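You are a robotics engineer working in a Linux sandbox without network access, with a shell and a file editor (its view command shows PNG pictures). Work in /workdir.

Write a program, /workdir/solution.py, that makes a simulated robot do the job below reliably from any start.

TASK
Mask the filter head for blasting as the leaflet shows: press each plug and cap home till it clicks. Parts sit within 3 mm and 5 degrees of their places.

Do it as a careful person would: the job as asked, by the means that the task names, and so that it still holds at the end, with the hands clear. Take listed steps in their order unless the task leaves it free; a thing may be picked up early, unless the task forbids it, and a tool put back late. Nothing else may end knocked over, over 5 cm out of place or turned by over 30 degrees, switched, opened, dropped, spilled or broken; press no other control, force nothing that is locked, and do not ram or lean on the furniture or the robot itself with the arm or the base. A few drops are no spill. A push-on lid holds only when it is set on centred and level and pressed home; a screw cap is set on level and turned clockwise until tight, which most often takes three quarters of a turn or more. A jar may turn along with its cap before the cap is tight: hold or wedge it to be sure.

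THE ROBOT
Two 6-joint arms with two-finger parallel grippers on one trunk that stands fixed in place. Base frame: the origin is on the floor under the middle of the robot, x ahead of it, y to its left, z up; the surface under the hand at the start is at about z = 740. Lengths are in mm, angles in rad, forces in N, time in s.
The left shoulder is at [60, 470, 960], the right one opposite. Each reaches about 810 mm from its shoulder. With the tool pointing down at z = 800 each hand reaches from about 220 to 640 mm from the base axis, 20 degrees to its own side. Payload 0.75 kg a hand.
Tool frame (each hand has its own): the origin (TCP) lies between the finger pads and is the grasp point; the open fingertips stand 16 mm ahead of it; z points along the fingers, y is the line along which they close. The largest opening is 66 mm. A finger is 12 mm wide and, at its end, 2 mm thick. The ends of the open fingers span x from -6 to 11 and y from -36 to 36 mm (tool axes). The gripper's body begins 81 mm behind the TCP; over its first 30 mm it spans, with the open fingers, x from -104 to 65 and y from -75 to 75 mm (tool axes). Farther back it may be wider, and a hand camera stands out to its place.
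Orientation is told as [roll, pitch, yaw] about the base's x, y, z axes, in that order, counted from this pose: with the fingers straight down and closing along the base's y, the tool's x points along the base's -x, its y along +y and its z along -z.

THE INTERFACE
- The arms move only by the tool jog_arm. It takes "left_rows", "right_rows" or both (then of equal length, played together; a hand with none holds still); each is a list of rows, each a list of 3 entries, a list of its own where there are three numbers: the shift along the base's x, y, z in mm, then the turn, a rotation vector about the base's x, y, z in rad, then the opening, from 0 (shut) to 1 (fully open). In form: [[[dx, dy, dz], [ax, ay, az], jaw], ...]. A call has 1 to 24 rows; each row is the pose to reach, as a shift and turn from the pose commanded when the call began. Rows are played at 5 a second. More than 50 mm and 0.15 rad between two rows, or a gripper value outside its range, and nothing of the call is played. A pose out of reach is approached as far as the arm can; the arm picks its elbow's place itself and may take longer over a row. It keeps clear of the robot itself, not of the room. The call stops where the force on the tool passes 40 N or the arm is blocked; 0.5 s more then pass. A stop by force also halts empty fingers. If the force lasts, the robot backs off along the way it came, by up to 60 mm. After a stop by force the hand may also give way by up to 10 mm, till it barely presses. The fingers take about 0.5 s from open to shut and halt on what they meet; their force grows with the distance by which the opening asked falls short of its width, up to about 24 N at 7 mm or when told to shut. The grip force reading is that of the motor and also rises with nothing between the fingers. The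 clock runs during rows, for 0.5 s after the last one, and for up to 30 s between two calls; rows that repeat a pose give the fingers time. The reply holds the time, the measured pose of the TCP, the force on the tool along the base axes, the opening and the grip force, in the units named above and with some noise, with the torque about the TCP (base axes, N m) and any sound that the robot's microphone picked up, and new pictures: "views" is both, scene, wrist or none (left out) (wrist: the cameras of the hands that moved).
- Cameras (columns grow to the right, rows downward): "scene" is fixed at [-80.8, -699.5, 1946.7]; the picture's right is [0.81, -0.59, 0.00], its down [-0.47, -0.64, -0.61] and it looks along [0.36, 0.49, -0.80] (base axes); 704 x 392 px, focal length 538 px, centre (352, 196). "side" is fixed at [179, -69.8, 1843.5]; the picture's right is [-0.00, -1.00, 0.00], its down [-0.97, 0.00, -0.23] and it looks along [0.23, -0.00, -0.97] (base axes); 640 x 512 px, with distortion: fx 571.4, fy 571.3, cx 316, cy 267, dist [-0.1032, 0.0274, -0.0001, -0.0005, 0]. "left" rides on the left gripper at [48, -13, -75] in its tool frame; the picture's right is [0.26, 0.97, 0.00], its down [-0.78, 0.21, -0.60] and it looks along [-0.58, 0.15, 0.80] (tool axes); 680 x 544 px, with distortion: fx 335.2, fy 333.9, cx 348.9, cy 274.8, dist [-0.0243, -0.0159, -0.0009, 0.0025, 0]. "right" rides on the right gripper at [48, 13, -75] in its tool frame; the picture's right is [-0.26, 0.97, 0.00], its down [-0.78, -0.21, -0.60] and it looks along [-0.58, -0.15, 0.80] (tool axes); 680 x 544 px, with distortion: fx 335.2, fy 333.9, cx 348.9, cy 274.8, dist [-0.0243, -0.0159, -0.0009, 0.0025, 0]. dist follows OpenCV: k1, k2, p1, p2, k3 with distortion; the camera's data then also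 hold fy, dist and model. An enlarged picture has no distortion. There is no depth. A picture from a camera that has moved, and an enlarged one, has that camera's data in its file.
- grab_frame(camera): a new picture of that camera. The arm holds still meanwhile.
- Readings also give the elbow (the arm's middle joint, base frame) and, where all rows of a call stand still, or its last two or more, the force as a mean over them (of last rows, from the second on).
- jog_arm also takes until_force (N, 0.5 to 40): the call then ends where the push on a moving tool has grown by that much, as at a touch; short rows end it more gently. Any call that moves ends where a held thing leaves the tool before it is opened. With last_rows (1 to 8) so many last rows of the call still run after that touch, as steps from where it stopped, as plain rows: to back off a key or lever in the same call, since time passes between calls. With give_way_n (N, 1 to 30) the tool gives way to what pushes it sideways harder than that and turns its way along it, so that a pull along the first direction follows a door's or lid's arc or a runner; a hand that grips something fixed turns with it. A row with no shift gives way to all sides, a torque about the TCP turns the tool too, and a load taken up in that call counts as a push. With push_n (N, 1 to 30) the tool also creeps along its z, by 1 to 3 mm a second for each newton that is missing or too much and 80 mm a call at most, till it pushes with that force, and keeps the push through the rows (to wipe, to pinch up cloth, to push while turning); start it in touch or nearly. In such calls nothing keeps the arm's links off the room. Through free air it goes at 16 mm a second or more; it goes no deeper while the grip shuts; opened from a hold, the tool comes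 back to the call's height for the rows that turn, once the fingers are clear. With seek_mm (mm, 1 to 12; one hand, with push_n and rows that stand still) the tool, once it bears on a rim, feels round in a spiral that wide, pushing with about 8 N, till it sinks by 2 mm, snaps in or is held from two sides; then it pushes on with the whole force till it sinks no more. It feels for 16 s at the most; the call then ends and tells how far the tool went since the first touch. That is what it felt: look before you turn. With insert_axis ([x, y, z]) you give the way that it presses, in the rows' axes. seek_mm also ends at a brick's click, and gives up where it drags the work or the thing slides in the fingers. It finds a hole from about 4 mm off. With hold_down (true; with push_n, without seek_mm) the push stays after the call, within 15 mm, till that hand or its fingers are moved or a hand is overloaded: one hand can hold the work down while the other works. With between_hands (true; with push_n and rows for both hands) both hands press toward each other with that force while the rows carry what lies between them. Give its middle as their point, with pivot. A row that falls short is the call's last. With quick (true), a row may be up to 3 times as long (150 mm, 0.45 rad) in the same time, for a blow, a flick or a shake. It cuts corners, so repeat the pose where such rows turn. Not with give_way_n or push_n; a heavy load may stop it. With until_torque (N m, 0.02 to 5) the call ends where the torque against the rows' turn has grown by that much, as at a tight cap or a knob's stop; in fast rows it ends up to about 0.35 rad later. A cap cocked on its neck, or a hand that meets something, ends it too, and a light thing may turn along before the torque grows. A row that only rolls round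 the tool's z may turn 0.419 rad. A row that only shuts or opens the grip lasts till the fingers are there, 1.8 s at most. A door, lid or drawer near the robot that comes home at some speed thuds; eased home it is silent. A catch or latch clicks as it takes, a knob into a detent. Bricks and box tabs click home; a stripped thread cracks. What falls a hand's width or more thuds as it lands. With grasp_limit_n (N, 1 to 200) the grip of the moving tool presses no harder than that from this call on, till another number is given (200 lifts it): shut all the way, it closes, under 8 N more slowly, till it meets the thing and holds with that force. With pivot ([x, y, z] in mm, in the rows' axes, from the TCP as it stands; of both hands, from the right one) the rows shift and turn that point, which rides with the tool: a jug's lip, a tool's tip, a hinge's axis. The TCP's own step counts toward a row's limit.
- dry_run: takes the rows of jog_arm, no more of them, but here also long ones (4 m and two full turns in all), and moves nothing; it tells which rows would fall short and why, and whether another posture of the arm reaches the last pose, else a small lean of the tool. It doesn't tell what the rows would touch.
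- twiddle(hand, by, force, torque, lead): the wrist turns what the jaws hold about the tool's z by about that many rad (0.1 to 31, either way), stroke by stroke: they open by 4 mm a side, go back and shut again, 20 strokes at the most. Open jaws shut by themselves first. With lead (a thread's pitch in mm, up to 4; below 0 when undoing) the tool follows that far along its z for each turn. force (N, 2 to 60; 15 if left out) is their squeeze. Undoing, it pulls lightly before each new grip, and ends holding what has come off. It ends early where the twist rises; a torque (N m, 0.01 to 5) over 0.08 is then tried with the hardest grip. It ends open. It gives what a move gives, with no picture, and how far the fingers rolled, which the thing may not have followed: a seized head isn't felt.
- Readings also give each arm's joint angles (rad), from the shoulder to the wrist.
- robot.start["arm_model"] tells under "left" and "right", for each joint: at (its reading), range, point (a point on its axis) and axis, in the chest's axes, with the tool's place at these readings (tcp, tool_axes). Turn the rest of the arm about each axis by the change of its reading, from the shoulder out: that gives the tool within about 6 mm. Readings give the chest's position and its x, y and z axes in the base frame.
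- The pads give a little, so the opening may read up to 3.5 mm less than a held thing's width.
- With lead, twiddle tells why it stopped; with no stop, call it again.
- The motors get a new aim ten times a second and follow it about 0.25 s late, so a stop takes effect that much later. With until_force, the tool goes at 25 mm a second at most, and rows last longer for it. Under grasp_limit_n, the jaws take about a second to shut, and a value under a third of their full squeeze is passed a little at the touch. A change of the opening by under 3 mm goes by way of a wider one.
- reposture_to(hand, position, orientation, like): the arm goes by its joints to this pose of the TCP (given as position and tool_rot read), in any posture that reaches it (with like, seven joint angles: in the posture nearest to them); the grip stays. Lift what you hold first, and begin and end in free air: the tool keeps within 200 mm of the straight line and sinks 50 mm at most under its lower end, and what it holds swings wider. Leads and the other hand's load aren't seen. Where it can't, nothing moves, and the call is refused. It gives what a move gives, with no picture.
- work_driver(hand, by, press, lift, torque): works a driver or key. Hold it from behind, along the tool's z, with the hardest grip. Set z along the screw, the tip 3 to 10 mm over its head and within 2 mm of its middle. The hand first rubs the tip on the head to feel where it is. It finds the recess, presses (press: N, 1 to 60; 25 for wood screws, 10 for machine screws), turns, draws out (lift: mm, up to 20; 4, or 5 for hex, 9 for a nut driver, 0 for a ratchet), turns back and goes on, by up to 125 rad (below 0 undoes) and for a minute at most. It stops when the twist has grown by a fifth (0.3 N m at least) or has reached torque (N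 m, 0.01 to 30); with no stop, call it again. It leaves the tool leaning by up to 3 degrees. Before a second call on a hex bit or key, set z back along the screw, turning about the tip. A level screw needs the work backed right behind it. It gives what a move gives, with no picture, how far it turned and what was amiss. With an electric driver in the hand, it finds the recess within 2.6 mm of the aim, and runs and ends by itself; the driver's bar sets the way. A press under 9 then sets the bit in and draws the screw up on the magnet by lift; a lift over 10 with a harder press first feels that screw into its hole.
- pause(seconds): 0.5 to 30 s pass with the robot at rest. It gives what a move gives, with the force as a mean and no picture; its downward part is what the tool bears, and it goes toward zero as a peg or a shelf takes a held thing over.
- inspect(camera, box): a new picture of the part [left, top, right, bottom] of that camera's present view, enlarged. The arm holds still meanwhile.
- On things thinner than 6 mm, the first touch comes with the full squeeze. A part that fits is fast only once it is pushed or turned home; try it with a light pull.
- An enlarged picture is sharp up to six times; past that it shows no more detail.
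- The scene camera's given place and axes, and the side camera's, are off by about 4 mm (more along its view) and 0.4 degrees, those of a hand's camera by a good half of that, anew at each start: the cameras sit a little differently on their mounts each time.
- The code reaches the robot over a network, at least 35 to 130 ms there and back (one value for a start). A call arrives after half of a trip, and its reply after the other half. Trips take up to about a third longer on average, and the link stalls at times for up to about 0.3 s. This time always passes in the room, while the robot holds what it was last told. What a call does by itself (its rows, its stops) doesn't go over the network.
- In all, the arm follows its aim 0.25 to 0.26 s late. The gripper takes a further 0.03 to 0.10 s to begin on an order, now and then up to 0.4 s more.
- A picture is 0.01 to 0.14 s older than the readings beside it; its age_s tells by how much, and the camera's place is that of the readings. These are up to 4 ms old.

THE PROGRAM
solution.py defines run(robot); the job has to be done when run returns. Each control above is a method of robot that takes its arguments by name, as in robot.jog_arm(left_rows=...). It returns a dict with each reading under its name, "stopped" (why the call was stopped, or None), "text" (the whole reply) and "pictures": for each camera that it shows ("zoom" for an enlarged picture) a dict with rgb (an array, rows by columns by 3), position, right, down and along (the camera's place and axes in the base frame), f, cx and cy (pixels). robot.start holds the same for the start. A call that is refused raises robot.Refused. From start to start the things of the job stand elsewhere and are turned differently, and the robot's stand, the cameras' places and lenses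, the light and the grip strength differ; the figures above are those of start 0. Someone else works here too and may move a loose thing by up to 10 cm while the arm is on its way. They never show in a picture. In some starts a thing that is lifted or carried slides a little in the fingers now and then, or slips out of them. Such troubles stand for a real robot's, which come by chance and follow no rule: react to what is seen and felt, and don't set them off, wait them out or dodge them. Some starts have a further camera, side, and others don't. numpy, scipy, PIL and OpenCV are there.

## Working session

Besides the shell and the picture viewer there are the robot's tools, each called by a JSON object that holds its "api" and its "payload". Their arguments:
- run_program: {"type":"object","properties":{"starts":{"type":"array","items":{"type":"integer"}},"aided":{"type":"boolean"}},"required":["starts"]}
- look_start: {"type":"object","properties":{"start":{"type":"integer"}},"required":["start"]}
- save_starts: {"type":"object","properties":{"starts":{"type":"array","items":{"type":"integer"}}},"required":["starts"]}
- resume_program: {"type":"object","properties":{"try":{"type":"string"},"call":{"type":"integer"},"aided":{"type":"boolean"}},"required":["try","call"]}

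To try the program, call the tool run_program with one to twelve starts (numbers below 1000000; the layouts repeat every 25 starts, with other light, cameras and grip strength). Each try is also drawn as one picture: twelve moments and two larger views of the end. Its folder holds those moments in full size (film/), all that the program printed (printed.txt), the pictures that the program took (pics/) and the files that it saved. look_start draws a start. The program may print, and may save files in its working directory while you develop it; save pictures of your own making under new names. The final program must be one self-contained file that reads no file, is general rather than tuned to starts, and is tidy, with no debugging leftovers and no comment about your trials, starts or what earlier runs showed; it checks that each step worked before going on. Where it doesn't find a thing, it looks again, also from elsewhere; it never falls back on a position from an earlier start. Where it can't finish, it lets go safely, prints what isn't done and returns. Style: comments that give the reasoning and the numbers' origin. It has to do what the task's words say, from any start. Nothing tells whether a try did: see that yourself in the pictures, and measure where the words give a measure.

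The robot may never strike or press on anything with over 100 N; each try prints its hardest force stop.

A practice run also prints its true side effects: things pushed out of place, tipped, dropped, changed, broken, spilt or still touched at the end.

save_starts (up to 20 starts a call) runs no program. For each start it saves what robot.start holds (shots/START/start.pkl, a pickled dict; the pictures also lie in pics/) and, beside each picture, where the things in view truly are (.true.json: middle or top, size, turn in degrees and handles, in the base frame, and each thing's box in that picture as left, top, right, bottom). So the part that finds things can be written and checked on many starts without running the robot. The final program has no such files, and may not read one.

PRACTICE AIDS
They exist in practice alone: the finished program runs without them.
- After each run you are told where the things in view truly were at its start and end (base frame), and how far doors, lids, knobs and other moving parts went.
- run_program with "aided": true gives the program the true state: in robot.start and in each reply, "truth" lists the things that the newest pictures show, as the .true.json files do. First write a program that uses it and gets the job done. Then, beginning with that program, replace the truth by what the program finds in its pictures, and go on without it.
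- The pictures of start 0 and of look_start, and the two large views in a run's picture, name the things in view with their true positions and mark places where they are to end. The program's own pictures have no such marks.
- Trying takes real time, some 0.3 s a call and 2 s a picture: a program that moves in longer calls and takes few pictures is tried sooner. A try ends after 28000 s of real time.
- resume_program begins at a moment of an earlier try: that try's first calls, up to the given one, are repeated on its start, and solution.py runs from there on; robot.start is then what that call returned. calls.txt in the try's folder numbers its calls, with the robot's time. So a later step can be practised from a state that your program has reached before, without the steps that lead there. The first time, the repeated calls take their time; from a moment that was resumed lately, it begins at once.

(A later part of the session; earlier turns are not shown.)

{"api": "run_program", "payload": {"starts": [10,17,11,3,5,20], "aided": true}}

```text
start 10: the program ran to its end; ended at 1662 s after 854 calls; force stops 0; side effects: none; picture: runs/033_start10/film.png
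truly, at the start (base frame, mm): filter head middle [499.0, 53.0, 761.0], turned -27.0 degrees; yellow spigot cap middle [579.0, -143.0, 750.0], turned 149.0 degrees; blue masking plug middle [666.0, 290.0, 756.0], turned -149.0 degrees; blue masking plug middle [378.0, 355.0, 756.0], turned -147.0 degrees; green masking plug middle [699.0, 350.0, 756.0], turned -80.0 degrees; green masking plug middle [589.0, 443.0, 756.0], turned 79.0 degrees; green masking plug middle [292.0, 410.0, 756.0], turned -74.0 degrees; orange masking plug middle [354.0, 206.0, 756.0], turned -3.0 degrees; orange masking plug middle [628.0, 392.0, 756.0], turned -91.0 degrees; red stud cap middle [612.0, -303.0, 752.0], turned -50.0 degrees; red stud cap middle [379.0, -200.0, 752.0], turned 109.0 degrees; red stud cap middle [516.0, -230.0, 752.0], turned -140.0 degrees; red stud cap middle [326.0, -207.0, 752.0], turned -166.0 degrees; plug block middle [486.0, 331.0, 749.0], turned -90.0 degrees
truly, at the end (base frame, mm): filter head middle [498.0, 53.0, 761.0], turned -27.0 degrees; yellow spigot cap middle [498.0, 53.0, 777.0], turned 105.0 degrees; blue masking plug middle [565.0, 19.0, 781.0], turned 155.0 degrees; blue masking plug middle [432.0, 86.0, 781.0], turned -67.0 degrees; green masking plug middle [566.0, 79.0, 781.0], turned -113.0 degrees; green masking plug middle [525.0, 104.0, 781.0], turned -53.0 degrees; green masking plug middle [480.0, 122.0, 781.0], turned -98.0 degrees; orange masking plug middle [447.0, 17.0, 781.0], turned -157.0 degrees; orange masking plug middle [500.0, -10.0, 781.0], turned 17.0 degrees; red stud cap middle [563.0, -45.0, 777.0], turned -25.0 degrees; red stud cap middle [616.0, 58.0, 777.0], turned 86.0 degrees; red stud cap middle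 [381.0, 47.0, 777.0], turned -112.0 degrees; red stud cap middle [434.0, 150.0, 777.0], turned -85.0 degrees; plug block middle [486.0, 331.0, 749.0], turned -90.0 degrees
After 0 parts: let slip on purpose
After 1 parts: let slip on purpose
After 1 parts: the blue plug isn't where it was seen
After 3 parts: let slip on purpose
After 5 parts: the fingers don't get down to the green plug
After 5 parts: the fingers don't get down to the green plug
After 5 parts: the fingers don't get down to the green plug
After 5 parts: the fingers don't get down to the green plug
After 5 parts: the fingers don't get down to the green plug
After 5 parts: the fingers don't get down to the green plug
After 6 parts: let slip on purpose
After 6 parts: the orange plug isn't where it was seen
After 8 parts: let slip on purpose
After 8 parts: the red stud cap isn't where it was seen
After 9 parts: let slip on purpose
After 10 parts: let slip on purpose
After 11 parts: the red stud cap isn't where it was seen
All plugs and caps are home.

start 17: the program ran to its end; ended at 1275 s after 701 calls; force stops 0; side effects: none; picture: runs/033_start17/film.png
truly, at the start (base frame, mm): filter head middle [397.0, -32.0, 761.0], turned -56.0 degrees; yellow spigot cap middle [565.0, -225.0, 750.0], turned -126.0 degrees; blue masking plug middle [605.0, 320.0, 756.0], turned -157.0 degrees; blue masking plug middle [604.0, 152.0, 756.0], turned -10.0 degrees; green masking plug middle [566.0, 1.0, 756.0], turned 143.0 degrees; green masking plug middle [279.0, 156.0, 756.0], turned -129.0 degrees; green masking plug middle [376.0, 369.0, 756.0], turned -13.0 degrees; orange masking plug middle [347.0, 223.0, 756.0], turned 76.0 degrees; orange masking plug middle [585.0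, 262.0, 756.0], turned -57.0 degrees; red stud cap middle [447.0, -458.0, 752.0], turned -160.0 degrees; red stud cap middle [467.0, -315.0, 752.0], turned -22.0 degrees; red stud cap middle [405.0, -244.0, 752.0], turned -30.0 degrees; red stud cap middle [631.0, -106.0, 752.0], turned -129.0 degrees; plug block middle [486.0, 231.0, 749.0], turned -90.0 degrees
truly, at the end (base frame, mm): filter head middle [397.0, -32.0, 761.0], turned -56.0 degrees; yellow spigot cap middle [397.0, -32.0, 777.0], turned -153.0 degrees; blue masking plug middle [356.0, 29.0, 781.0], turned -119.0 degrees; blue masking plug middle [439.0, -93.0, 781.0], turned -42.0 degrees; green masking plug middle [445.0, 1.0, 781.0], turned 143.0 degrees; green masking plug middle [469.0, -41.0, 781.0], turned 8.0 degrees; green masking plug middle [415.0, 38.0, 781.0], turned -32.0 degrees; orange masking plug middle [369.0, -88.0, 781.0], turned 119.0 degrees; orange masking plug middle [335.0, -38.0, 781.0], turned 54.0 degrees; red stud cap middle [292.0, 20.0, 777.0], turned 125.0 degrees; red stud cap middle [503.0, -84.0, 777.0], turned 57.0 degrees; red stud cap middle [407.0, -149.0, 777.0], turned -20.0 degrees; red stud cap middle [388.0, 85.0, 777.0], turned -113.0 degrees; plug block middle [486.0, 231.0, 749.0], turned -90.0 degrees
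After 0 parts: let slip on purpose
After 1 parts: let slip on purpose
After 1 parts: the fingers have missed the blue plug
After 3 parts: let slip on purpose
After 3 parts: the green plug isn't where it was seen
After 3 parts: as the green plug sits in the fingers, its place is out of reach
After 3 parts: as the green plug sits in the fingers, its place is out of reach
After 6 parts: let slip on purpose
After 6 parts: the orange plug isn't seen in the fingers
After 6 parts: the orange plug isn't seen in the fingers
After 7 parts: the orange plug isn't where it was seen
After 8 parts: let slip on purpose
After 9 parts: let slip on purpose
After 9 parts: let slip on purpose
All plugs and caps are home.

start 11: the program ran to its end; ended at 1356 s after 715 calls; force stops 0; side effects: none; picture: runs/033_start11/film.png
truly, at the start (base frame, mm): filter head middle [422.0, -150.0, 761.0], turned 16.0 degrees; yellow spigot cap middle [621.0, -571.0, 750.0], turned -120.0 degrees; blue masking plug middle [634.0, 191.0, 756.0], turned -70.0 degrees; blue masking plug middle [422.0, 297.0, 756.0], turned 45.0 degrees; green masking plug middle [346.0, 203.0, 756.0], turned 75.0 degrees; green masking plug middle [607.0, 92.0, 756.0], turned 56.0 degrees; green masking plug middle [393.0, 125.0, 756.0], turned 172.0 degrees; orange masking plug middle [349.0, 90.0, 756.0], turned -115.0 degrees; orange masking plug middle [580.0, -308.0, 756.0], turned 31.0 degrees; red stud cap middle [624.0, -211.0, 752.0], turned 33.0 degrees; red stud cap middle [505.0, -354.0, 752.0], turned -61.0 degrees; red stud cap middle [478.0, -291.0, 752.0], turned 104.0 degrees; red stud cap middle [311.0, -392.0, 752.0], turned -159.0 degrees; plug block middle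 [486.0, 131.0, 749.0], turned -90.0 degrees; leaflet middle [755.0, -208.0, 873.0], turned -90.0 degrees
truly, at the end (base frame, mm): filter head middle [422.0, -150.0, 761.0], turned 16.0 degrees; yellow spigot cap middle [422.0, -150.0, 777.0], turned -42.0 degrees; blue masking plug middle [493.0, -129.0, 781.0], turned -137.0 degrees; blue masking plug middle [351.0, -170.0, 781.0], turned -65.0 degrees; green masking plug middle [361.0, -111.0, 781.0], turned 15.0 degrees; green masking plug middle [453.0, -84.0, 781.0], turned 31.0 degrees; green masking plug middle [406.0, -94.0, 781.0], turned -9.0 degrees; orange masking plug middle [466.0, -194.0, 781.0], turned -63.0 degrees; orange masking plug middle [409.0, -211.0, 781.0], turned 52.0 degrees; red stud cap middle [503.0, -65.0, 777.0], turned 54.0 degrees; red stud cap middle [308.0, -123.0, 777.0], turned -21.0 degrees; red stud cap middle [340.0, -234.0, 777.0], turned -163.0 degrees; red stud cap middle [536.0, -176.0, 777.0], turned -159.0 degrees
After 0 parts: let slip on purpose
After 1 parts: let slip on purpose
After 1 parts: the blue plug isn't where it was seen
After 3 parts: let slip on purpose
After 4 parts: the fingers don't get down to the green plug
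After 5 parts: the green plug isn't where it was seen
After 6 parts: let slip on purpose
After 6 parts: the orange plug isn't where it was seen
After 8 parts: let slip on purpose
After 9 parts: let slip on purpose
After 10 parts: let slip on purpose
After 10 parts: the red stud cap isn't where it was seen
All plugs and caps are home.

start 3: the program ran to its end; ended at 1512 s after 809 calls; force stops 0; side effects: none; picture: runs/033_start3/film.png
truly, at the start (base frame, mm): filter head middle [495.0, -150.0, 761.0], turned -90.0 degrees; yellow spigot cap middle [442.0, -471.0, 750.0], turned 149.0 degrees; blue masking plug middle [623.0, -13.0, 756.0], turned 129.0 degrees; blue masking plug middle [502.0, 303.0, 756.0], turned 155.0 degrees; green masking plug middle [328.0, -46.0, 756.0], turned 152.0 degrees; green masking plug middle [634.0, 45.0, 756.0], turned -130.0 degrees; green masking plug middle [629.0, -121.0, 756.0], turned -167.0 degrees; orange masking plug middle [330.0, -132.0, 756.0], turned -113.0 degrees; orange masking plug middle [340.0, -183.0, 756.0], turned -18.0 degrees; red stud cap middle [483.0, -312.0, 752.0], turned 158.0 degrees; red stud cap middle [556.0, -319.0, 752.0], turned 2.0 degrees; red stud cap middle [589.0, -404.0, 752.0], turned 97.0 degrees; red stud cap middle [361.0, -281.0, 752.0], turned 28.0 degrees; plug block middle [486.0, 131.0, 749.0], turned -90.0 degrees
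truly, at the end (base frame, mm): filter head middle [495.0, -150.0, 761.0], turned -90.0 degrees; yellow spigot cap middle [495.0, -150.0, 777.0], turned -159.0 degrees; blue masking plug middle [495.0, -224.0, 781.0], turned 45.0 degrees; blue masking plug middle [495.0, -76.0, 781.0], turned 52.0 degrees; green masking plug middle [549.0, -102.0, 781.0], turned 109.0 degrees; green masking plug middle [549.0, -198.0, 781.0], turned 114.0 degrees; green masking plug middle [553.0, -150.0, 781.0], turned -161.0 degrees; orange masking plug middle [440.0, -180.0, 781.0], turned 53.0 degrees; orange masking plug middle [440.0, -120.0, 781.0], turned -30.0 degrees; red stud cap middle [437.0, -48.0, 777.0], turned -178.0 degrees; red stud cap middle [553.0, -48.0, 777.0], turned -119.0 degrees; red stud cap middle [553.0, -252.0, 777.0], turned 120.0 degrees; red stud cap middle [437.0, -252.0, 777.0], turned 116.0 degrees
After 0 parts: let slip on purpose
After 1 parts: let slip on purpose
After 2 parts: the blue plug isn't where it was seen
After 3 parts: let slip on purpose
After 3 parts: the green plug isn't where it was seen
After 4 parts: as the green plug sits in the fingers, its place is out of reach
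After 6 parts: let slip on purpose
After 6 parts: the orange plug isn't seen in the fingers
After 6 parts: the orange plug isn't seen in the fingers
After 6 parts: the orange plug isn't where it was seen
After 8 parts: let slip on purpose
After 8 parts: the red stud cap isn't where it was seen
After 8 parts: let slip on purpose
After 10 parts: let slip on purpose
After 10 parts: the red stud cap isn't where it was seen
All plugs and caps are home.

start 5: the program ran to its end; ended at 1320 s after 690 calls; force stops 0; side effects: none; picture: runs/033_start5/film.png
truly, at the start (base frame, mm): filter head middle [503.0, 113.0, 761.0], turned -91.0 degrees; yellow spigot cap middle [491.0, -197.0, 750.0], turned 109.0 degrees; blue masking plug middle [606.0, 375.0, 756.0], turned 50.0 degrees; blue masking plug middle [705.0, 432.0, 756.0], turned 151.0 degrees; green masking plug middle [622.0, 449.0, 756.0], turned -113.0 degrees; green masking plug middle [266.0, 278.0, 756.0], turned -157.0 degrees; green masking plug middle [338.0, 164.0, 756.0], turned -14.0 degrees; orange masking plug middle [364.0, 110.0, 756.0], turned -164.0 degrees; orange masking plug middle [614.0, 157.0, 756.0], turned 175.0 degrees; red stud cap middle [463.0, -139.0, 752.0], turned 163.0 degrees; red stud cap middle [512.0, -106.0, 752.0], turned -55.0 degrees; red stud cap middle [517.0, -63.0, 752.0], turned 150.0 degrees; red stud cap middle [311.0, -155.0, 752.0], turned -176.0 degrees; plug block middle [486.0, 431.0, 749.0], turned -90.0 degrees
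truly, at the end (base frame, mm): filter head middle [502.0, 113.0, 761.0], turned -91.0 degrees; yellow spigot cap middle [502.0, 113.0, 777.0], turned 58.0 degrees; blue masking plug middle [503.0, 187.0, 781.0], turned -50.0 degrees; blue masking plug middle [501.0, 39.0, 781.0], turned 106.0 degrees; green masking plug middle [556.0, 65.0, 781.0], turned -134.0 degrees; green masking plug middle [557.0, 161.0, 781.0], turned -160.0 degrees; green masking plug middle [560.0, 112.0, 781.0], turned -16.0 degrees; orange masking plug middle [447.0, 84.0, 781.0], turned 30.0 degrees; orange masking plug middle [448.0, 144.0, 781.0], turned 162.0 degrees; red stud cap middle [443.0, 12.0, 777.0], turned 176.0 degrees; red stud cap middle [446.0, 216.0, 777.0], turned -114.0 degrees; red stud cap middle [559.0, 10.0, 777.0], turned -179.0 degrees; red stud cap middle [562.0, 214.0, 777.0], turned -43.0 degrees; plug block middle [486.0, 432.0, 749.0], turned -90.0 degrees
After 0 parts: let slip on purpose
After 1 parts: let slip on purpose
After 3 parts: the fingers have missed the green plug
After 3 parts: let slip on purpose
After 5 parts: the green plug isn't where it was seen
After 6 parts: let slip on purpose
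After 6 parts: the orange plug isn't where it was seen
After 9 parts: let slip on purpose
After 9 parts: let slip on purpose
After 9 parts: the red stud cap isn't where it was seen
After 9 parts: let slip on purpose
All plugs and caps are home.

start 20: the program ran to its end; ended at 1311 s after 677 calls; force stops 0; side effects: none; picture: runs/033_start20/film.png
truly, at the start (base frame, mm): filter head middle [548.0, 67.0, 761.0], turned -94.0 degrees; yellow spigot cap middle [539.0, -217.0, 750.0], turned 1.0 degrees; blue masking plug middle [412.0, 187.0, 756.0], turned -11.0 degrees; blue masking plug middle [295.0, 330.0, 756.0], turned -53.0 degrees; green masking plug middle [267.0, 191.0, 756.0], turned 19.0 degrees; green masking plug middle [412.0, 124.0, 756.0], turned -106.0 degrees; green masking plug middle [357.0, 236.0, 756.0], turned 107.0 degrees; orange masking plug middle [409.0, 75.0, 756.0], turned 9.0 degrees; orange masking plug middle [392.0, 10.0, 756.0], turned 149.0 degrees; red stud cap middle [377.0, -271.0, 752.0], turned -85.0 degrees; red stud cap middle [516.0, -303.0, 752.0], turned -145.0 degrees; red stud cap middle [631.0, -383.0, 752.0], turned 8.0 degrees; red stud cap middle [447.0, -96.0, 752.0], turned -179.0 degrees; plug block middle [486.0, 331.0, 749.0], turned -90.0 degrees; leaflet middle [761.0, 8.0, 873.0], turned -94.0 degrees
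truly, at the end (base frame, mm): filter head middle [548.0, 67.0, 761.0], turned -94.0 degrees; yellow spigot cap middle [548.0, 67.0, 777.0], turned 96.0 degrees; blue masking plug middle [543.0, -7.0, 781.0], turned 9.0 degrees; blue masking plug middle [554.0, 141.0, 781.0], turned -31.0 degrees; green masking plug middle [605.0, 111.0, 781.0], turned 85.0 degrees; green masking plug middle [606.0, 63.0, 781.0], turned -59.0 degrees; green masking plug middle [598.0, 15.0, 781.0], turned 151.0 degrees; orange masking plug middle [491.0, 41.0, 781.0], turned 9.0 degrees; orange masking plug middle [495.0, 101.0, 781.0], turned 163.0 degrees; red stud cap middle [483.0, -30.0, 777.0], turned -69.0 degrees; red stud cap middle [598.0, -39.0, 777.0], turned 24.0 degrees; red stud cap middle [613.0, 165.0, 777.0], turned -146.0 degrees; red stud cap middle [498.0, 173.0, 777.0], turned 150.0 degrees; plug block middle [486.0, 331.0, 749.0], turned -90.0 degrees
After 0 parts: let slip on purpose
After 2 parts: let slip on purpose
After 2 parts: the blue plug isn't where it was seen
After 3 parts: let slip on purpose
After 6 parts: let slip on purpose
After 8 parts: let slip on purpose
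After 8 parts: let slip on purpose
After 8 parts: the red stud cap isn't where it was seen
After 8 parts: let slip on purpose
After 8 parts: the red stud cap isn't where it was seen
After 8 parts: the red stud cap has moved
All plugs and caps are home.
```

```bash
cd /workdir && wc -l src/*.py && cat src/p1_geom.py src/p2_vision.py
```

```text
  248 src/p1_geom.py
  375 src/p2_vision.py
  286 src/p3_arm.py
  306 src/p4_survey.py
  115 src/p5_plan.py
  474 src/p6_job.py
 1804 total
"""Mask the filter head as the leaflet shows.

Order: the yellow spigot cap, 2 blue, 3 green and 2 orange plugs, 4 red stud caps.

The fixed cameras tell roughly where things are. The arms' readings are some
millimetres and degrees off, so every grasp and insertion is aimed with the hand's
camera: models of the part and of the head are laid onto the edges in its pictures.
Lengths are in mm, angles in rad, poses are 4 x 4 matrices.
"""
from copy import copy
from dataclasses import dataclass, replace
from itertools import product

import cv2
import numpy as np
from scipy.optimize import linear_sum_assignment
from scipy.spatial import ConvexHull
from scipy.spatial.transform import Rotation

BENCH = 740.0  # height of the work surface, from the robot's description
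UP = np.array([0.0, 0.0, 1.0])
DOWN = np.diag([-1.0, 1.0, -1.0])  # the tool's axes at roll = pitch = yaw = 0
PAD = np.array([3.5, 0.0, 12.0])  # in the tool's frame: the fingers toe in, so they grip near their tips
DEG = np.pi / 180
inv, norm = np.linalg.inv, np.linalg.norm


# ---------------------------------------------------------------- geometry

def turn(vector):
    return cv2.Rodrigues(np.asarray(vector, float))[0]


def turn_of(matrix):
    return Rotation.from_matrix(matrix[:3, :3]).as_rotvec()


def unit(v):
    return v / np.maximum(norm(v, axis=-1, keepdims=True), 1e-12)


def angle(a, b):
    return np.arctan2(norm(np.cross(a, b)), np.dot(a, b))


def between(a, b):
    """The smallest turn that takes direction a to direction b."""
    axis = np.cross(a, b)
    if norm(axis) < 1e-9:
        axis = np.cross(a, [0.6, 0.8, 0.0])
    return turn(unit(axis) * angle(a, b))


def about(axis, a):
    """Turns by the angles `a` about the y (1) or z (2) axis."""
    i, j = (axis + 1) % 3, (axis + 2) % 3
    m = np.zeros(np.shape(a) + (3, 3))
    m[..., axis, axis] = 1
    m[..., i, i] = m[..., j, j] = np.cos(a)
    m[..., j, i], m[..., i, j] = np.sin(a), -np.sin(a)
    return m


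def frame(origin=(0, 0, 0), axes=np.eye(3)):
    pose = np.eye(4)
    pose[:3, :3], pose[:3, 3] = axes, origin
    return pose


def place(pose, points):
    """Points given in a pose's frame, in the outer frame; also for many poses."""
    origin = pose[:3, 3] if pose.ndim == 2 else pose[..., None, :3, 3]
    return np.asarray(points, float) @ np.swapaxes(pose[..., :3, :3], -1, -2) + origin


def shifted(pose, shift):
    return frame(shift) @ pose


def on_bench(pose):
    """The nearest pose that stands level on the bench."""
    return frame([*pose[:2, 3], BENCH], between(pose[:3, 2], UP) @ pose[:3, :3])


def difference(a, b):
    """The shift and the turn from pose b to pose a, as six numbers."""
    return np.r_[a[:3, 3] - b[:3, 3], turn_of(a[:3, :3] @ b[:3, :3].T)]


def ramp(value, easy, hard):
    """A cost: 0 up to `easy`, 1 at `hard`, then steep, and endless 30 % beyond."""
    x = np.clip((value - easy) / (hard - easy), 0, 2)
    return np.where(x < 1.3, np.maximum(x ** 2, x ** 10), np.inf)


def ring(count):
    a = np.arange(count) * 2 * np.pi / count
    return np.column_stack([np.cos(a), np.sin(a), np.zeros(count)])


# ---------------------------------------------------------------- the things
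# Sizes are measured in enlarged pictures. The head's frame lies on the bench under
# its spigot, x along its length, y toward the row of three ports.

PLATE = (122.0, 78.0, 18.0, 22.0)  # half length, half width, corner radius, height
BLOCK = (103.5, 61.0, 1.0, 18.0)  # the white plug block, likewise
LEAFLET = (210.0, 96.0, 265.0)  # half width, how far its top leans back, height
DECK = (165.0, 140.0)  # front and height of the robot's deck, with the margin the arms keep to it
STORES = (650.0, 135.0)  # likewise of a bin and a tape roll along the bench's back, often out of view
PORT_TOP, SPIGOT_TOP, STUD_TOP = 35.0, 41.0, 43.0


@dataclass(frozen=True, eq=False)
class Kind:
    """A sort of part. Its frame lies in the middle of its foot, z along its axis."""
    name: str
    hues: tuple  # lowest, usual and highest hue of its pixels, in degrees
    profile: tuple  # convex pieces, each as (height, radius) pairs
    grip_z: tuple  # height at which the pads take it, from its top and from its foot
    seats: tuple  # its places on the head
    entry_z: float  # height of its foot in the head's frame where it starts to engage
    home_z: float  # and where it is home
    port: tuple = ()  # a plug's port: inner and outer radius
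    hollow: tuple = (0, 0)  # a cap's hollow: radius and depth

    @property
    def height(self):
        return self.profile[-1][-1][0]

    @property
    def radius(self):
        return max(r for piece in self.profile for _, r in piece)

    @property
    def pieces(self):
        return [np.vstack([ring(48) * r + UP * z for z, r in piece]) for piece in self.profile]

    @property
    def rests(self):
        """The poses in which it can stand or lie on a level at z = 0, upright first."""
        section = [(side * r, z) for piece in self.profile for z, r in piece for side in (1, -1)]
        hull, poses = ConvexHull(section), []
        for (a, b), (nr, nz, offset) in zip(hull.points[hull.simplices], hull.equations):
            if nr > -1e-9 and norm(a - b) > 6:
                axes = about(1, np.arccos(np.clip(-nz, -1, 1)))
                poses.append(frame([-axes[0, 2] * self.height / 2, 0, -offset], axes))
        return sorted(poses, key=lambda pose: -pose[2, 2])

    def width_at(self, z):
        return 2 * np.interp(z, *np.vstack(self.profile).T)

    def breadth(self, held):
        """How broad it is between the fingers, with this pose in the hand."""
        heights = np.linspace(0, self.height, 25)[:, None, None]
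        x, y, z = place(held, ring(24) * self.width_at(heights) / 2 + UP * heights).T
        far, near = finger_span(16 - z)
        return 2 * abs(y).max(where=(z < 16) & (far < x) & (x < near), initial=0)


def plug(shank, flange, knob):
    return (((0, shank - 1.7), (1.7, shank), (11, shank)),
            ((11, flange), (14, flange)),
            ((14, knob), (31, knob), (32, knob - 1)))


def cap(radius, height):
    return (((0, radius), (height - 2, radius), (height, radius - 2)),)


YELLOW = Kind("yellow spigot cap", (38, 52, 75), cap(23.5, 21), (13, 8), ((0, 0),), SPIGOT_TOP, 26, hollow=(19, 15))
BLUE = Kind("blue plug", (195, 222, 250), plug(12.7, 17.5, 10.6), (26, 4),
            ((74, 0), (-74, 0)), PORT_TOP, 25, (12.85, 18.65))
GREEN = Kind("green plug", (95, 132, 170), plug(8.15, 12.5, 7.8), (26, 4),
             ((48, 54), (0, 58), (-48, 54)), PORT_TOP, 25, (8.35, 13.65))
ORANGE = Kind("orange plug", (14, 23, 38), plug(5.2, 9.5, 6.3), (26, 4),
              ((30, -55), (-30, -55)), PORT_TOP, 25, (5.35, 10.6))
RED = Kind("red stud cap", (-20, 2, 14), cap(8, 24), (18, 6),
           ((102, 58), (102, -58), (-102, 58), (-102, -58)), STUD_TOP, 25, hollow=(4.5, 18))
KINDS = (YELLOW, BLUE, GREEN, ORANGE, RED)  # in the leaflet's order


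@dataclass(eq=False)
class Part:
    kind: Kind
    pose: np.ndarray
    examined: bool = False  # seen from near by, not just as a patch of colour
    failures: int = 0

    @property
    def middle(self):
        return place(self.pose, UP * self.kind.height / 2)

    @property
    def tilt(self):
        return angle(self.pose[:3, 2], UP)


def rounded_rectangle(half_x, half_y, corner, step):
    """Points on the outline and their outward normals."""
    points, normals = [], []
    for n in ring(4 * max(1, round(corner / 2))):
        points.append(n * corner + np.sign(n.round(6)) * [half_x - corner, half_y - corner, 0])
        normals.append(n)
    for side in (1, -1):
        for x in np.arange(corner - half_x, half_x - corner, step):
            points.append([x, side * half_y, 0])
            normals.append([0, side, 0])
        for y in np.arange(corner - half_y, half_y - corner, step):
            points.append([side * half_x, y, 0])
            normals.append([side, 0, 0])
    return np.array(points, float), np.array(normals, float)


def outside_slab(pose, size, points):
    """How far the points lie outside a slab's outline, seen from above."""
    over = abs(place(inv(pose), points)[..., :2]) - size[:2] + size[2]
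    return norm(np.maximum(over, 0), axis=-1) + np.minimum(over.max(-1), 0) - size[2]


def finger_span(back):
    """The x of a finger's far and near edge, `back` mm behind its tip; the camera's side is near.

    These slopes and those below are read from the fingers' outline in the hand cameras.
    """
    return -1.5 - 0.355 * back, 8.5 + 0.191 * back


def finger(opening, side, back):
    """Corners of a finger's section, in the tool's frame: inner far and near, outer near and far."""
    far, near = finger_span(back)
    inner, outer = opening / 2 + 0.096 * back, opening / 2 + 1.8 + 0.463 * back
    return np.array([[x, side * y, 16 - back] for x, y in
                     ((far, inner), (near, inner), (near, outer), (far, outer))])


def gripper_points(opening):
    """Points on the gripper's hull, in the tool's frame."""
    points = [finger(opening, side, back) for side in (1, -1) for back in (0, 7, 15, 25, 40, 60)]
    for side in (1, -1):
        points += [[[x, side * y, z] for x, y, z in (
            (36, opening / 2 + 30, -55), (-25, opening / 2 + 30, -45),  # the fingers' roots
            (35, 75, -81), (-35, 75, -81), (-35, 40, -81),  # their rail
            (58, 28, -66), (66, 28, -81), (66, 28, -105),  # the hand's camera
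            (-82, 25, -92), (-104, 25, -98), (-104, 25, -140),  # the bracket opposite
            (45, 45, -150), (45, 45, -200), (-45, 45, -200))]]  # the wrist
    return np.vstack(points)


# ---------------------------------------------------------------- pictures

def disc(radius):
    return cv2.getStructuringElement(cv2.MORPH_ELLIPSE, (2 * radius + 1,) * 2)


def grown(mask, radius):
    return cv2.dilate(mask.astype(np.uint8), disc(radius)) > 0


def sample(image, uv):
    uv = uv.astype(np.float32)
    return cv2.remap(image, uv[..., 0], uv[..., 1], cv2.INTER_LINEAR,
                     borderMode=cv2.BORDER_REPLICATE)


def directions(image, faint):
    """The way to the brighter side at each pixel, of length 1 on any clear edge."""
    slope = np.dstack([cv2.Sobel(image, cv2.CV_32F, 1, 0), cv2.Sobel(image, cv2.CV_32F, 0, 1)]) / 8
    return slope / np.sqrt((slope ** 2).sum(2, keepdims=True) + np.float32(faint ** 2))


class Picture:
    """An undistorted, white-balanced picture and its camera's pose."""

    def __init__(self, data):
        self.lens = np.array([[data["f"], 0, data["cx"]],
                              [0, data.get("fy", data["f"]), data["cy"]], [0, 0, 1.0]])
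        u, _, v = np.linalg.svd(np.column_stack([data["right"], data["down"], data["along"]]))
        self.pose = frame(data["position"], u @ v)
        rgb = np.asarray(data["rgb"], np.float32)
        self.size = np.array(rgb.shape[1::-1])
        shown = np.ones(self.size[::-1], np.float32)
        if "dist" in data:
            rgb, shown = (cv2.undistort(a, self.lens, np.array(data["dist"], float))
                          for a in (rgb, shown))
        self.hidden = grown(np.pad(shown[1:-1, 1:-1], 1) < 0.99, 2)  # where an edge tells nothing
        rgb = cv2.GaussianBlur(rgb, (0, 0), 0.7)
        # Bench, head and wall are grey, so the tint of the duller pixels is the camera's.
        some = rgb[::4, ::4].reshape(-1, 3)
        some = some[(some.min(1) > 50) & (some.max(1) < 245) & (some.min(1) > 0.72 * some.max(1))]
        if len(some) > 200:
            rgb /= np.median(some / some.mean(1, keepdims=True), 0)
        self.grey = rgb.mean(2) / 255
        hue, saturation, value = cv2.split(cv2.cvtColor(rgb / 255, cv2.COLOR_RGB2HSV))
        self.hue = (hue + 60) % 360 - 60
        self.chroma = saturation * value
        self.arms = np.zeros_like(self.hidden)  # where an arm may stand before the bench
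        self.screens = []  # (pose, size) of slabs that may stand before a part
        self.coloured = (saturation > 0.3) & (self.chroma > 0.06)  # grey things stay under 0.22

    @property
    def eye(self):
        return self.pose[:3, 3]

    def depth(self, points):
        return (points - self.eye) @ self.pose[:3, 2]

    def pixels(self, points):
        c = (points - self.eye) @ self.pose[:3, :3]
        return c[..., :2] / np.maximum(c[..., 2:], 1.0) * self.lens.diagonal()[:2] + self.lens[:2, 2]

    def ray(self, uv):
        return unit(self.pose[:3, :3] @ inv(self.lens) @ [uv[0], uv[1], 1.0])

    def on_level(self, uv, z):
        ray = self.ray(uv)
        return self.eye + ray * (z - self.eye[2]) / min(ray[2], -0.02)

    def shows(self, uv):
        u, v = np.clip(np.round(uv), 0, self.size - 1).astype(int).T
        return ~self.hidden[v, u]

    def sees(self, points):
        seen, sight = (self.depth(points) > 10) & self.shows(self.pixels(points)), self.eye - points
        for pose, size in self.screens:
            rise = (BENCH + size[3] - points[:, 2:]) / sight[:, 2:]
            seen &= (rise[:, 0] < 0) | (outside_slab(pose, size, points + rise * sight) > 4)
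        return seen

    def cover(self, pieces):
        """The pixels covered by convex bodies, each given by its corners."""
        mask = np.zeros(self.grey.shape, np.uint8)
        for corners in pieces:
            if self.depth(corners).min() > 2:
                uv = np.round(self.pixels(corners) * 8).astype(np.int32)
                cv2.fillConvexPoly(mask, cv2.convexHull(uv), 1, shift=3)
        return mask > 0

    def without(self, mask):
        """The same picture with more of it hidden."""
        other = copy(self)
        other.hidden = self.hidden | mask
        return other

    def patches(self, kind):
        return self.coloured & (self.hue >= kind.hues[0]) & (self.hue < kind.hues[2])

    def silhouette(self, kind):
        """1 on parts of this kind, 0 elsewhere, graded at the rim for sub-pixel edges."""
        mask = self.patches(kind)
        chroma = self.chroma * grown(mask, 2) * (mask | ~self.coloured)
        graded = chroma / np.maximum(cv2.dilate(chroma, disc(2)), 0.06)
        return cv2.GaussianBlur(np.where(grown(~mask, 2), graded, 1).astype(np.float32), (0, 0), 0.7)


# ---------------------------------------------------------------- laying models onto edges

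def find_edges(image, uv, across, signed, reach, faint):
    """Offset in pixels from each point to the likeliest edge, and how clear that is."""
    steps = np.arange(-reach - 1, reach + 1.01, 0.5 if reach < 8 else 1.0)
    line = uv[:, None] + steps[:, None] * across[:, None]
    along = across[:, None, ::-1] * [1, -1]
    profile = sum(sample(image, line + k * along) for k in (-1.5, 0, 1.5)) / 3
    slope = np.gradient(profile, steps, axis=1)
    slope = np.where(signed[:, None], np.maximum(slope, 0), abs(slope))
    before, here, after = slope[:, :-2], slope[:, 1:-1], slope[:, 2:]
    merit = ((here > before) & (here >= after)) * np.sqrt(here) * np.exp(-(steps[1:-1] / reach) ** 2)
    best = np.arange(len(uv)), merit.argmax(1)
    fine = 0.5 * (before - after)[best] / np.minimum((before - 2 * here + after)[best], -1e-9)
    clear = here[best] ** 2 * (merit[best] > 0)
    offset = steps[1:-1][best[1]] + np.clip(fine, -1, 1) * (steps[1] - steps[0])
    return offset, clear / (clear + faint ** 2)


@dataclass
class Fit:
    pose: np.ndarray
    hits: float = 0.0  # how many of the model's points lie on an edge
    share: float = 0.0  # the same, as a share of those in view


def align(pic, image, edges, pose, reaches, spread, faint, guess=None, near=1.0):
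    """Move `pose` until the model's edges lie on the image's (robust Gauss-Newton).

    edges(eye) gives the points, tangents and signedness of the edges seen from `eye`,
    in the model's frame; walking along a tangent, the brighter side is on the left.
    `spread` (mm, rad; or three of each) is how far the pose may be from `guess`;
    `reaches` are the search widths in pixels, round by round.
    """
    guess = pose if guess is None else guess
    prior = np.repeat(np.asarray(spread, float), 6 // len(spread)) ** -2
    fit = Fit(pose)
    for reach in reaches:
        points, tangents, signed = edges(place(inv(pose), pic.eye))
        points = place(pose, points)
        seen = pic.sees(points)
        if seen.sum() < 12:
            return Fit(pose)
        points, signed = points[seen], signed[seen]
        # The plane through the eye and an edge: only motion along its normal shows.
        normals = np.cross(tangents[seen] @ pose[:3, :3].T, points - pic.eye)
        normals /= np.maximum(norm(normals @ pic.pose[:3, :2], axis=1, keepdims=True), 1e-9)
        offset, clear = find_edges(image, pic.pixels(points), normals @ pic.pose[:3, :2],
                                   signed, reach, faint)
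        gain = normals * (pic.lens[0, 0] / pic.depth(points))[:, None]
        rows = np.hstack([gain, np.cross(points - pose[:3, 3], gain)])
        astray = difference(pose, guess)
        step, noise = np.zeros(6), max(1.0, 0.3 * reach)
        for scale in (1.0, 0.6, 0.4, 0.3, 0.3):
            weight = clear / (1 + ((offset - rows @ step) / (scale * reach)) ** 2) ** 2 / noise ** 2
            step = np.linalg.solve(rows.T @ (weight[:, None] * rows) + np.diag(prior),
                                   rows.T @ (weight * offset) - prior * astray)
        pose = frame(pose[:3, 3] + step[:3], turn(step[3:]) @ pose[:3, :3])
        hits = float(clear @ (abs(offset - rows @ step) < near))
        fit = Fit(pose, hits, hits / len(points))
    return fit


def finger_edges(opening):
    """The open fingers' outline near their tips, as the hand's camera sees it."""
    points, tangents = [], []
    for side in (1, -1):
        tip = finger(opening, side, 0)
        corners = [finger(opening, side, 40)[0], *tip[:3], finger(opening, side, 30)[2]]
        for a, b, count in zip(corners, corners[1:], (20, 8, 1, 20)):
            points += list(np.linspace(a, b, count + 2)[1:-1])
            tangents += [side * (b - a)] * count
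    return lambda eye: (np.array(points), np.array(tangents), np.ones(len(points), bool))


# ---------------------------------------------------------------- seeing the head

PLATE_OUTLINE = rounded_rectangle(*PLATE[:3], step=5)


def head_edges(eye):
    """The head's edges that can be seen from `eye`."""
    found, posts = [], []

    def add(points, outward, brighter, keep=None):
        """brighter: 1 inside the edge, -1 outside, 0 either (on bright metal)."""
        keep = slice(None) if keep is None else keep
        tangents = np.cross(UP, outward) * (brighter or 1)
        found.append((points[keep], tangents[keep], np.full(len(points), brighter != 0)[keep]))

    def circle(xy, radius, z, brighter, front=False):
        outward = ring(4 * int(np.clip(radius, 6, 14)))
        points = np.array([*xy, z]) + radius * outward
        add(points, outward, brighter, ((eye - points) * outward).sum(1) > 0 if front else None)

    def post(xy, radius, top, brighter):
        circle(xy, radius, top, brighter, front=True)  # its far rim is grey on grey
        circle(xy, radius, PLATE[3], -1, front=True)
        posts.append((xy, radius, top))

    for kind in (BLUE, GREEN, ORANGE):
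        for xy in kind.seats:
            circle(xy, kind.port[0], PORT_TOP, -1)
            post(xy, kind.port[1], PORT_TOP, 1)
    post((0, 0), 26, 26, 0)  # the spigot's collar, then its face and its bore
    circle((0, 0), 17.2, SPIGOT_TOP, 0)
    circle((0, 0), 11.9, SPIGOT_TOP, -1)
    posts.append(((0, 0), 19, SPIGOT_TOP - 2))
    for xy in RED.seats:
        post(xy, 9, 25, 0)  # a stud's washer, then its tip
        circle(xy, 2.9, STUD_TOP, 1)
        posts.append((xy, 3.6, STUD_TOP - 1))
    # The plate's edge has a 1 mm chamfer: its lower line shows where it faces the eye.
    outline, outward = PLATE_OUTLINE
    points = outline + UP * (PLATE[3] - 1) - 0.2 * outward
    away = ((eye - points) * (outward + UP)).sum(1) < 0
    add(points + away[:, None] * (UP - outward), outward, 1)

    points, tangents, signed = (np.concatenate(a) for a in zip(*found))
    sight, seen = eye - points, np.ones(len(points), bool)
    for xy, radius, top in posts:
        to_post, below = xy - points[:, :2], np.maximum(top - points[:, 2], 0) / sight[:, 2]
        t = np.clip((to_post * sight[:, :2]).sum(1) / (sight[:, :2] ** 2).sum(1), 0, below)
        seen &= (below <= 0) | (norm(to_post - t[:, None] * sight[:, :2], axis=1) > radius - 0.02)
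    return points[seen], tangents[seen], signed[seen]


def follow_head(pic, pose, reaches=(10, 10, 7, 5, 3, 2, 2)):
    """Fit the head from a pose that is right within a few pixels."""
    pic = pic.without(grown(pic.coloured, 3))  # parts hide what lies behind them
    return align(pic, pic.grey, head_edges, pose, reaches, (30, 0.2), faint=0.008)


def search_head(pic, pose, around, reach=110):
    """Fit the head from a rough pose: slide its edges over the picture, then refine.

    It is also tried a little nearer, farther and turned about the point `around`.
    """
    shrink, margin = 3, reach // 3
    field = directions(pic.grey, 0.008) * ~(pic.hidden | grown(pic.coloured, 3))[..., None]
    field = cv2.GaussianBlur(field, (0, 0), 3.5)[::shrink, ::shrink]
    field = np.pad(field, ((2 * margin,) * 2, (2 * margin,) * 2, (0, 0)))
    sight, tries = unit(around - pic.eye), []
    for nearer in (-0.12, -0.06, 0, 0.06, 0.12):
        for yaw in (-0.14, -0.07, 0, 0.07, 0.14):
            pivot = around + sight * nearer * min(norm(around - pic.eye), 200)
            trial = frame(pivot, turn(UP * yaw)) @ frame(-around) @ pose
            points, tangents, signed = head_edges(place(inv(trial), pic.eye))
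            points = place(trial, points)
            across = unit(np.cross(tangents @ trial[:3, :3].T, points - pic.eye) @ pic.pose[:3, :2])
            stamp = np.zeros(field[2 * margin:, 2 * margin:].shape, np.float32)
            u, v = np.round(pic.pixels(points) / shrink).astype(int).T + margin
            keep = signed & (u >= 0) & (v >= 0) & (u < stamp.shape[1]) & (v < stamp.shape[0])
            stamp[v[keep], u[keep]] = across[keep]
            _, score, _, at = cv2.minMaxLoc(cv2.matchTemplate(field, stamp, cv2.TM_CCORR))
            uv = pic.pixels(pivot)
            swing = between(pic.ray(uv), pic.ray(uv + shrink * (np.array(at) - margin)))
            tries.append((score, shifted(trial, (swing - np.eye(3)) @ (pivot - pic.eye))))
    tries.sort(key=lambda t: -t[0])
    fits = [follow_head(pic, trial, (16, 16, 12, 10, 8, 6, 4, 3, 2, 2)) for _, trial in tries[:5]]
    return max(fits, key=lambda fit: fit.hits)


# ---------------------------------------------------------------- seeing a part

def part_edges(kind):
    """A part's outline: the hulls of its pieces, less what lies inside another piece."""
    pieces, spacing = kind.pieces, (kind.height + 2 * kind.radius) / 70

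    def edges(eye):
        view = between(UP, UP * kind.height / 2 - eye)

        def flat(points):
            c = (points - eye) @ view
            return (norm(eye) * c[:, :2] / c[:, 2:]).astype(np.float32)

        hulls = [piece[cv2.convexHull(flat(piece), returnPoints=False)[::-1, 0]] for piece in pieces]
        points, tangents = [], []
        for hull in hulls:
            sides = np.roll(hull, -1, 0) - hull
            lengths = norm(np.roll(flat(hull), -1, 0) - flat(hull), axis=1)
            ends = np.cumsum(lengths)
            s = np.arange(spacing / 2, ends[-1], spacing)
            i = np.minimum(np.searchsorted(ends, s), len(ends) - 1)
            mine = hull[i] + sides[i] * (1 - (ends[i] - s) / lengths[i])[:, None]
            free = np.ones(len(mine), bool)
            for other in (flat(h) for h in hulls if h is not hull):
                outward = unit((np.roll(other, -1, 0) - other)[:, ::-1] * [-1, 1])
                free &= (flat(mine) @ outward.T - (other * outward).sum(1)).max(1) > 0.15
            points.append(mine[free])
            tangents.append(sides[i][free])
        points = np.vstack(points)
        return points, np.vstack(tangents), np.ones(len(points), bool)

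    return edges


def shading(pic, kind, pose):
    """How well a part's brightness goes with light from above, from -1 to 1.

    An outline alone leaves open which end of the part is which, or nearer.
    """
    bore, depth = kind.hollow
    section = np.vstack([(depth, 0), (depth, bore), (0, bore), *kind.profile, (kind.height, 0)])
    spokes, points, areas = ring(32), [], []
    for a, b in zip(section, section[1:]):
        count = int(norm(b - a) / 1.3) + 1
        dz, dr = (b - a) / count
        for z, r in a + np.outer(np.arange(count) + 0.5, [dz, dr]):
            points.append(spokes * r + UP * z)
            areas.append((spokes * dz - UP * dr) * r)

    def in_hollow(p):
        return (norm(p[..., :2], axis=-1) < 1.01 * bore) & (p[..., 2] < 1.01 * depth)

    points, areas = np.vstack(points), np.vstack(areas)
    sight = unit(place(inv(pose), pic.eye) - points)
    ahead = points + np.arange(1, 35, 1.5)[:, None, None] * sight
    covered = ((2 * norm(ahead[..., :2], axis=-1) < kind.width_at(ahead[..., 2]))
               & (abs(2 * ahead[..., 2] - kind.height) < kind.height) & ~in_hollow(ahead)).any(0)
    weights = np.maximum((areas * sight).sum(1), 0) * ~covered * pic.sees(place(pose, points))
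    # A face turned from the lamp is a third as bright; a hollow gets what its mouth lets in.
    lamps = unit(np.vstack([UP, UP + ring(8)])) @ pose[:3, :3]
    lights = 0.3 + 0.7 * np.maximum(lamps @ unit(areas).T, 0)
    lights[:, in_hollow(points)] *= np.sin(np.arctan2(bore, depth))
    c = np.cov(sample(pic.chroma, pic.pixels(place(pose, points))[None]), lights, aweights=weights + 1e-9)
    return (c[0] / np.sqrt(c[0, 0] * c.diagonal() + 1e-12))[1:].max()


def follow_part(pic, kind, poses, spread, reach=4.0, weight=lambda pose: 1):
    """The best fit of a part's outline, from each of `poses`, `reach` mm off at most."""
    image, edges, fits = pic.silhouette(kind), part_edges(kind), []
    pic = pic.without(grown(cv2.erode(np.uint8(pic.coloured & ~pic.patches(kind)), disc(2)), 4))
    for pose in poses:
        scale = pic.lens[0, 0] / max(pic.depth(pose[:3, 3]), 40)  # pixels per mm
        reaches = np.maximum(scale * np.r_[reach * np.array([1, 1, 0.7, 0.5]), 1.4, 1, 0.7, 0.7], 2)
        # The knobs' flutes are 0.5 mm deep, so an outline is good to half of that.
        fits.append(align(pic, image, edges, pose, reaches, spread, 0.08, near=max(0.8, 0.3 * scale)))
    return max(fits, key=lambda fit: fit.hits * fit.share * weight(fit.pose))


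def search_part(pic, kind, grounds):
    """Fit a part that stands or lies near one of the points `grounds`."""
    mine, pieces, poses = pic.patches(kind), kind.pieces, [frame(grounds[0])]
    margin = round(16 * pic.lens[0, 0] / max(pic.depth(grounds[0]), 60))
    votes = np.where(mine, 1, -1) * ~(pic.hidden | pic.coloured & ~mine)
    votes = np.pad(votes.astype(np.float32), margin)
    for ground, rest in product(grounds, kind.rests):
        tries = []
        for yaw in np.arange(0, 360 if abs(rest[2, 2]) < 0.99 else 1, 20) * DEG:
            pose = frame(ground, about(2, yaw)) @ rest
            stamp = pic.cover([place(pose, piece) for piece in pieces]).astype(np.uint8)
            u, v, w, h = cv2.boundingRect(stamp)
            if w:
                _, score, _, at = cv2.minMaxLoc(cv2.matchTemplate(
                    votes[v:v + h + 2 * margin, u:u + w + 2 * margin],
                    stamp[v:v + h, u:u + w].astype(np.float32), cv2.TM_CCORR))
                middle = place(pose, UP * kind.height / 2)
                found = pic.on_level(pic.pixels(middle) + at - margin, middle[2])
                tries.append((score, shifted(pose, found - middle)))
        peaks = [t for i, t in enumerate(tries) if t[0] >= max(tries[i - 1][0], tries[i + 1 - len(tries)][0])]
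        poses += [pose for _, pose in sorted(peaks, key=lambda t: -t[0])[:3]]

    def likelihood(pose):
        return (1.15 if pose[2, 2] > 0.85 else 1) / (1.2 - shading(pic, kind, pose))  # most stand upright

    return follow_part(pic, kind, poses, (8, 0.2), weight=likelihood)
```

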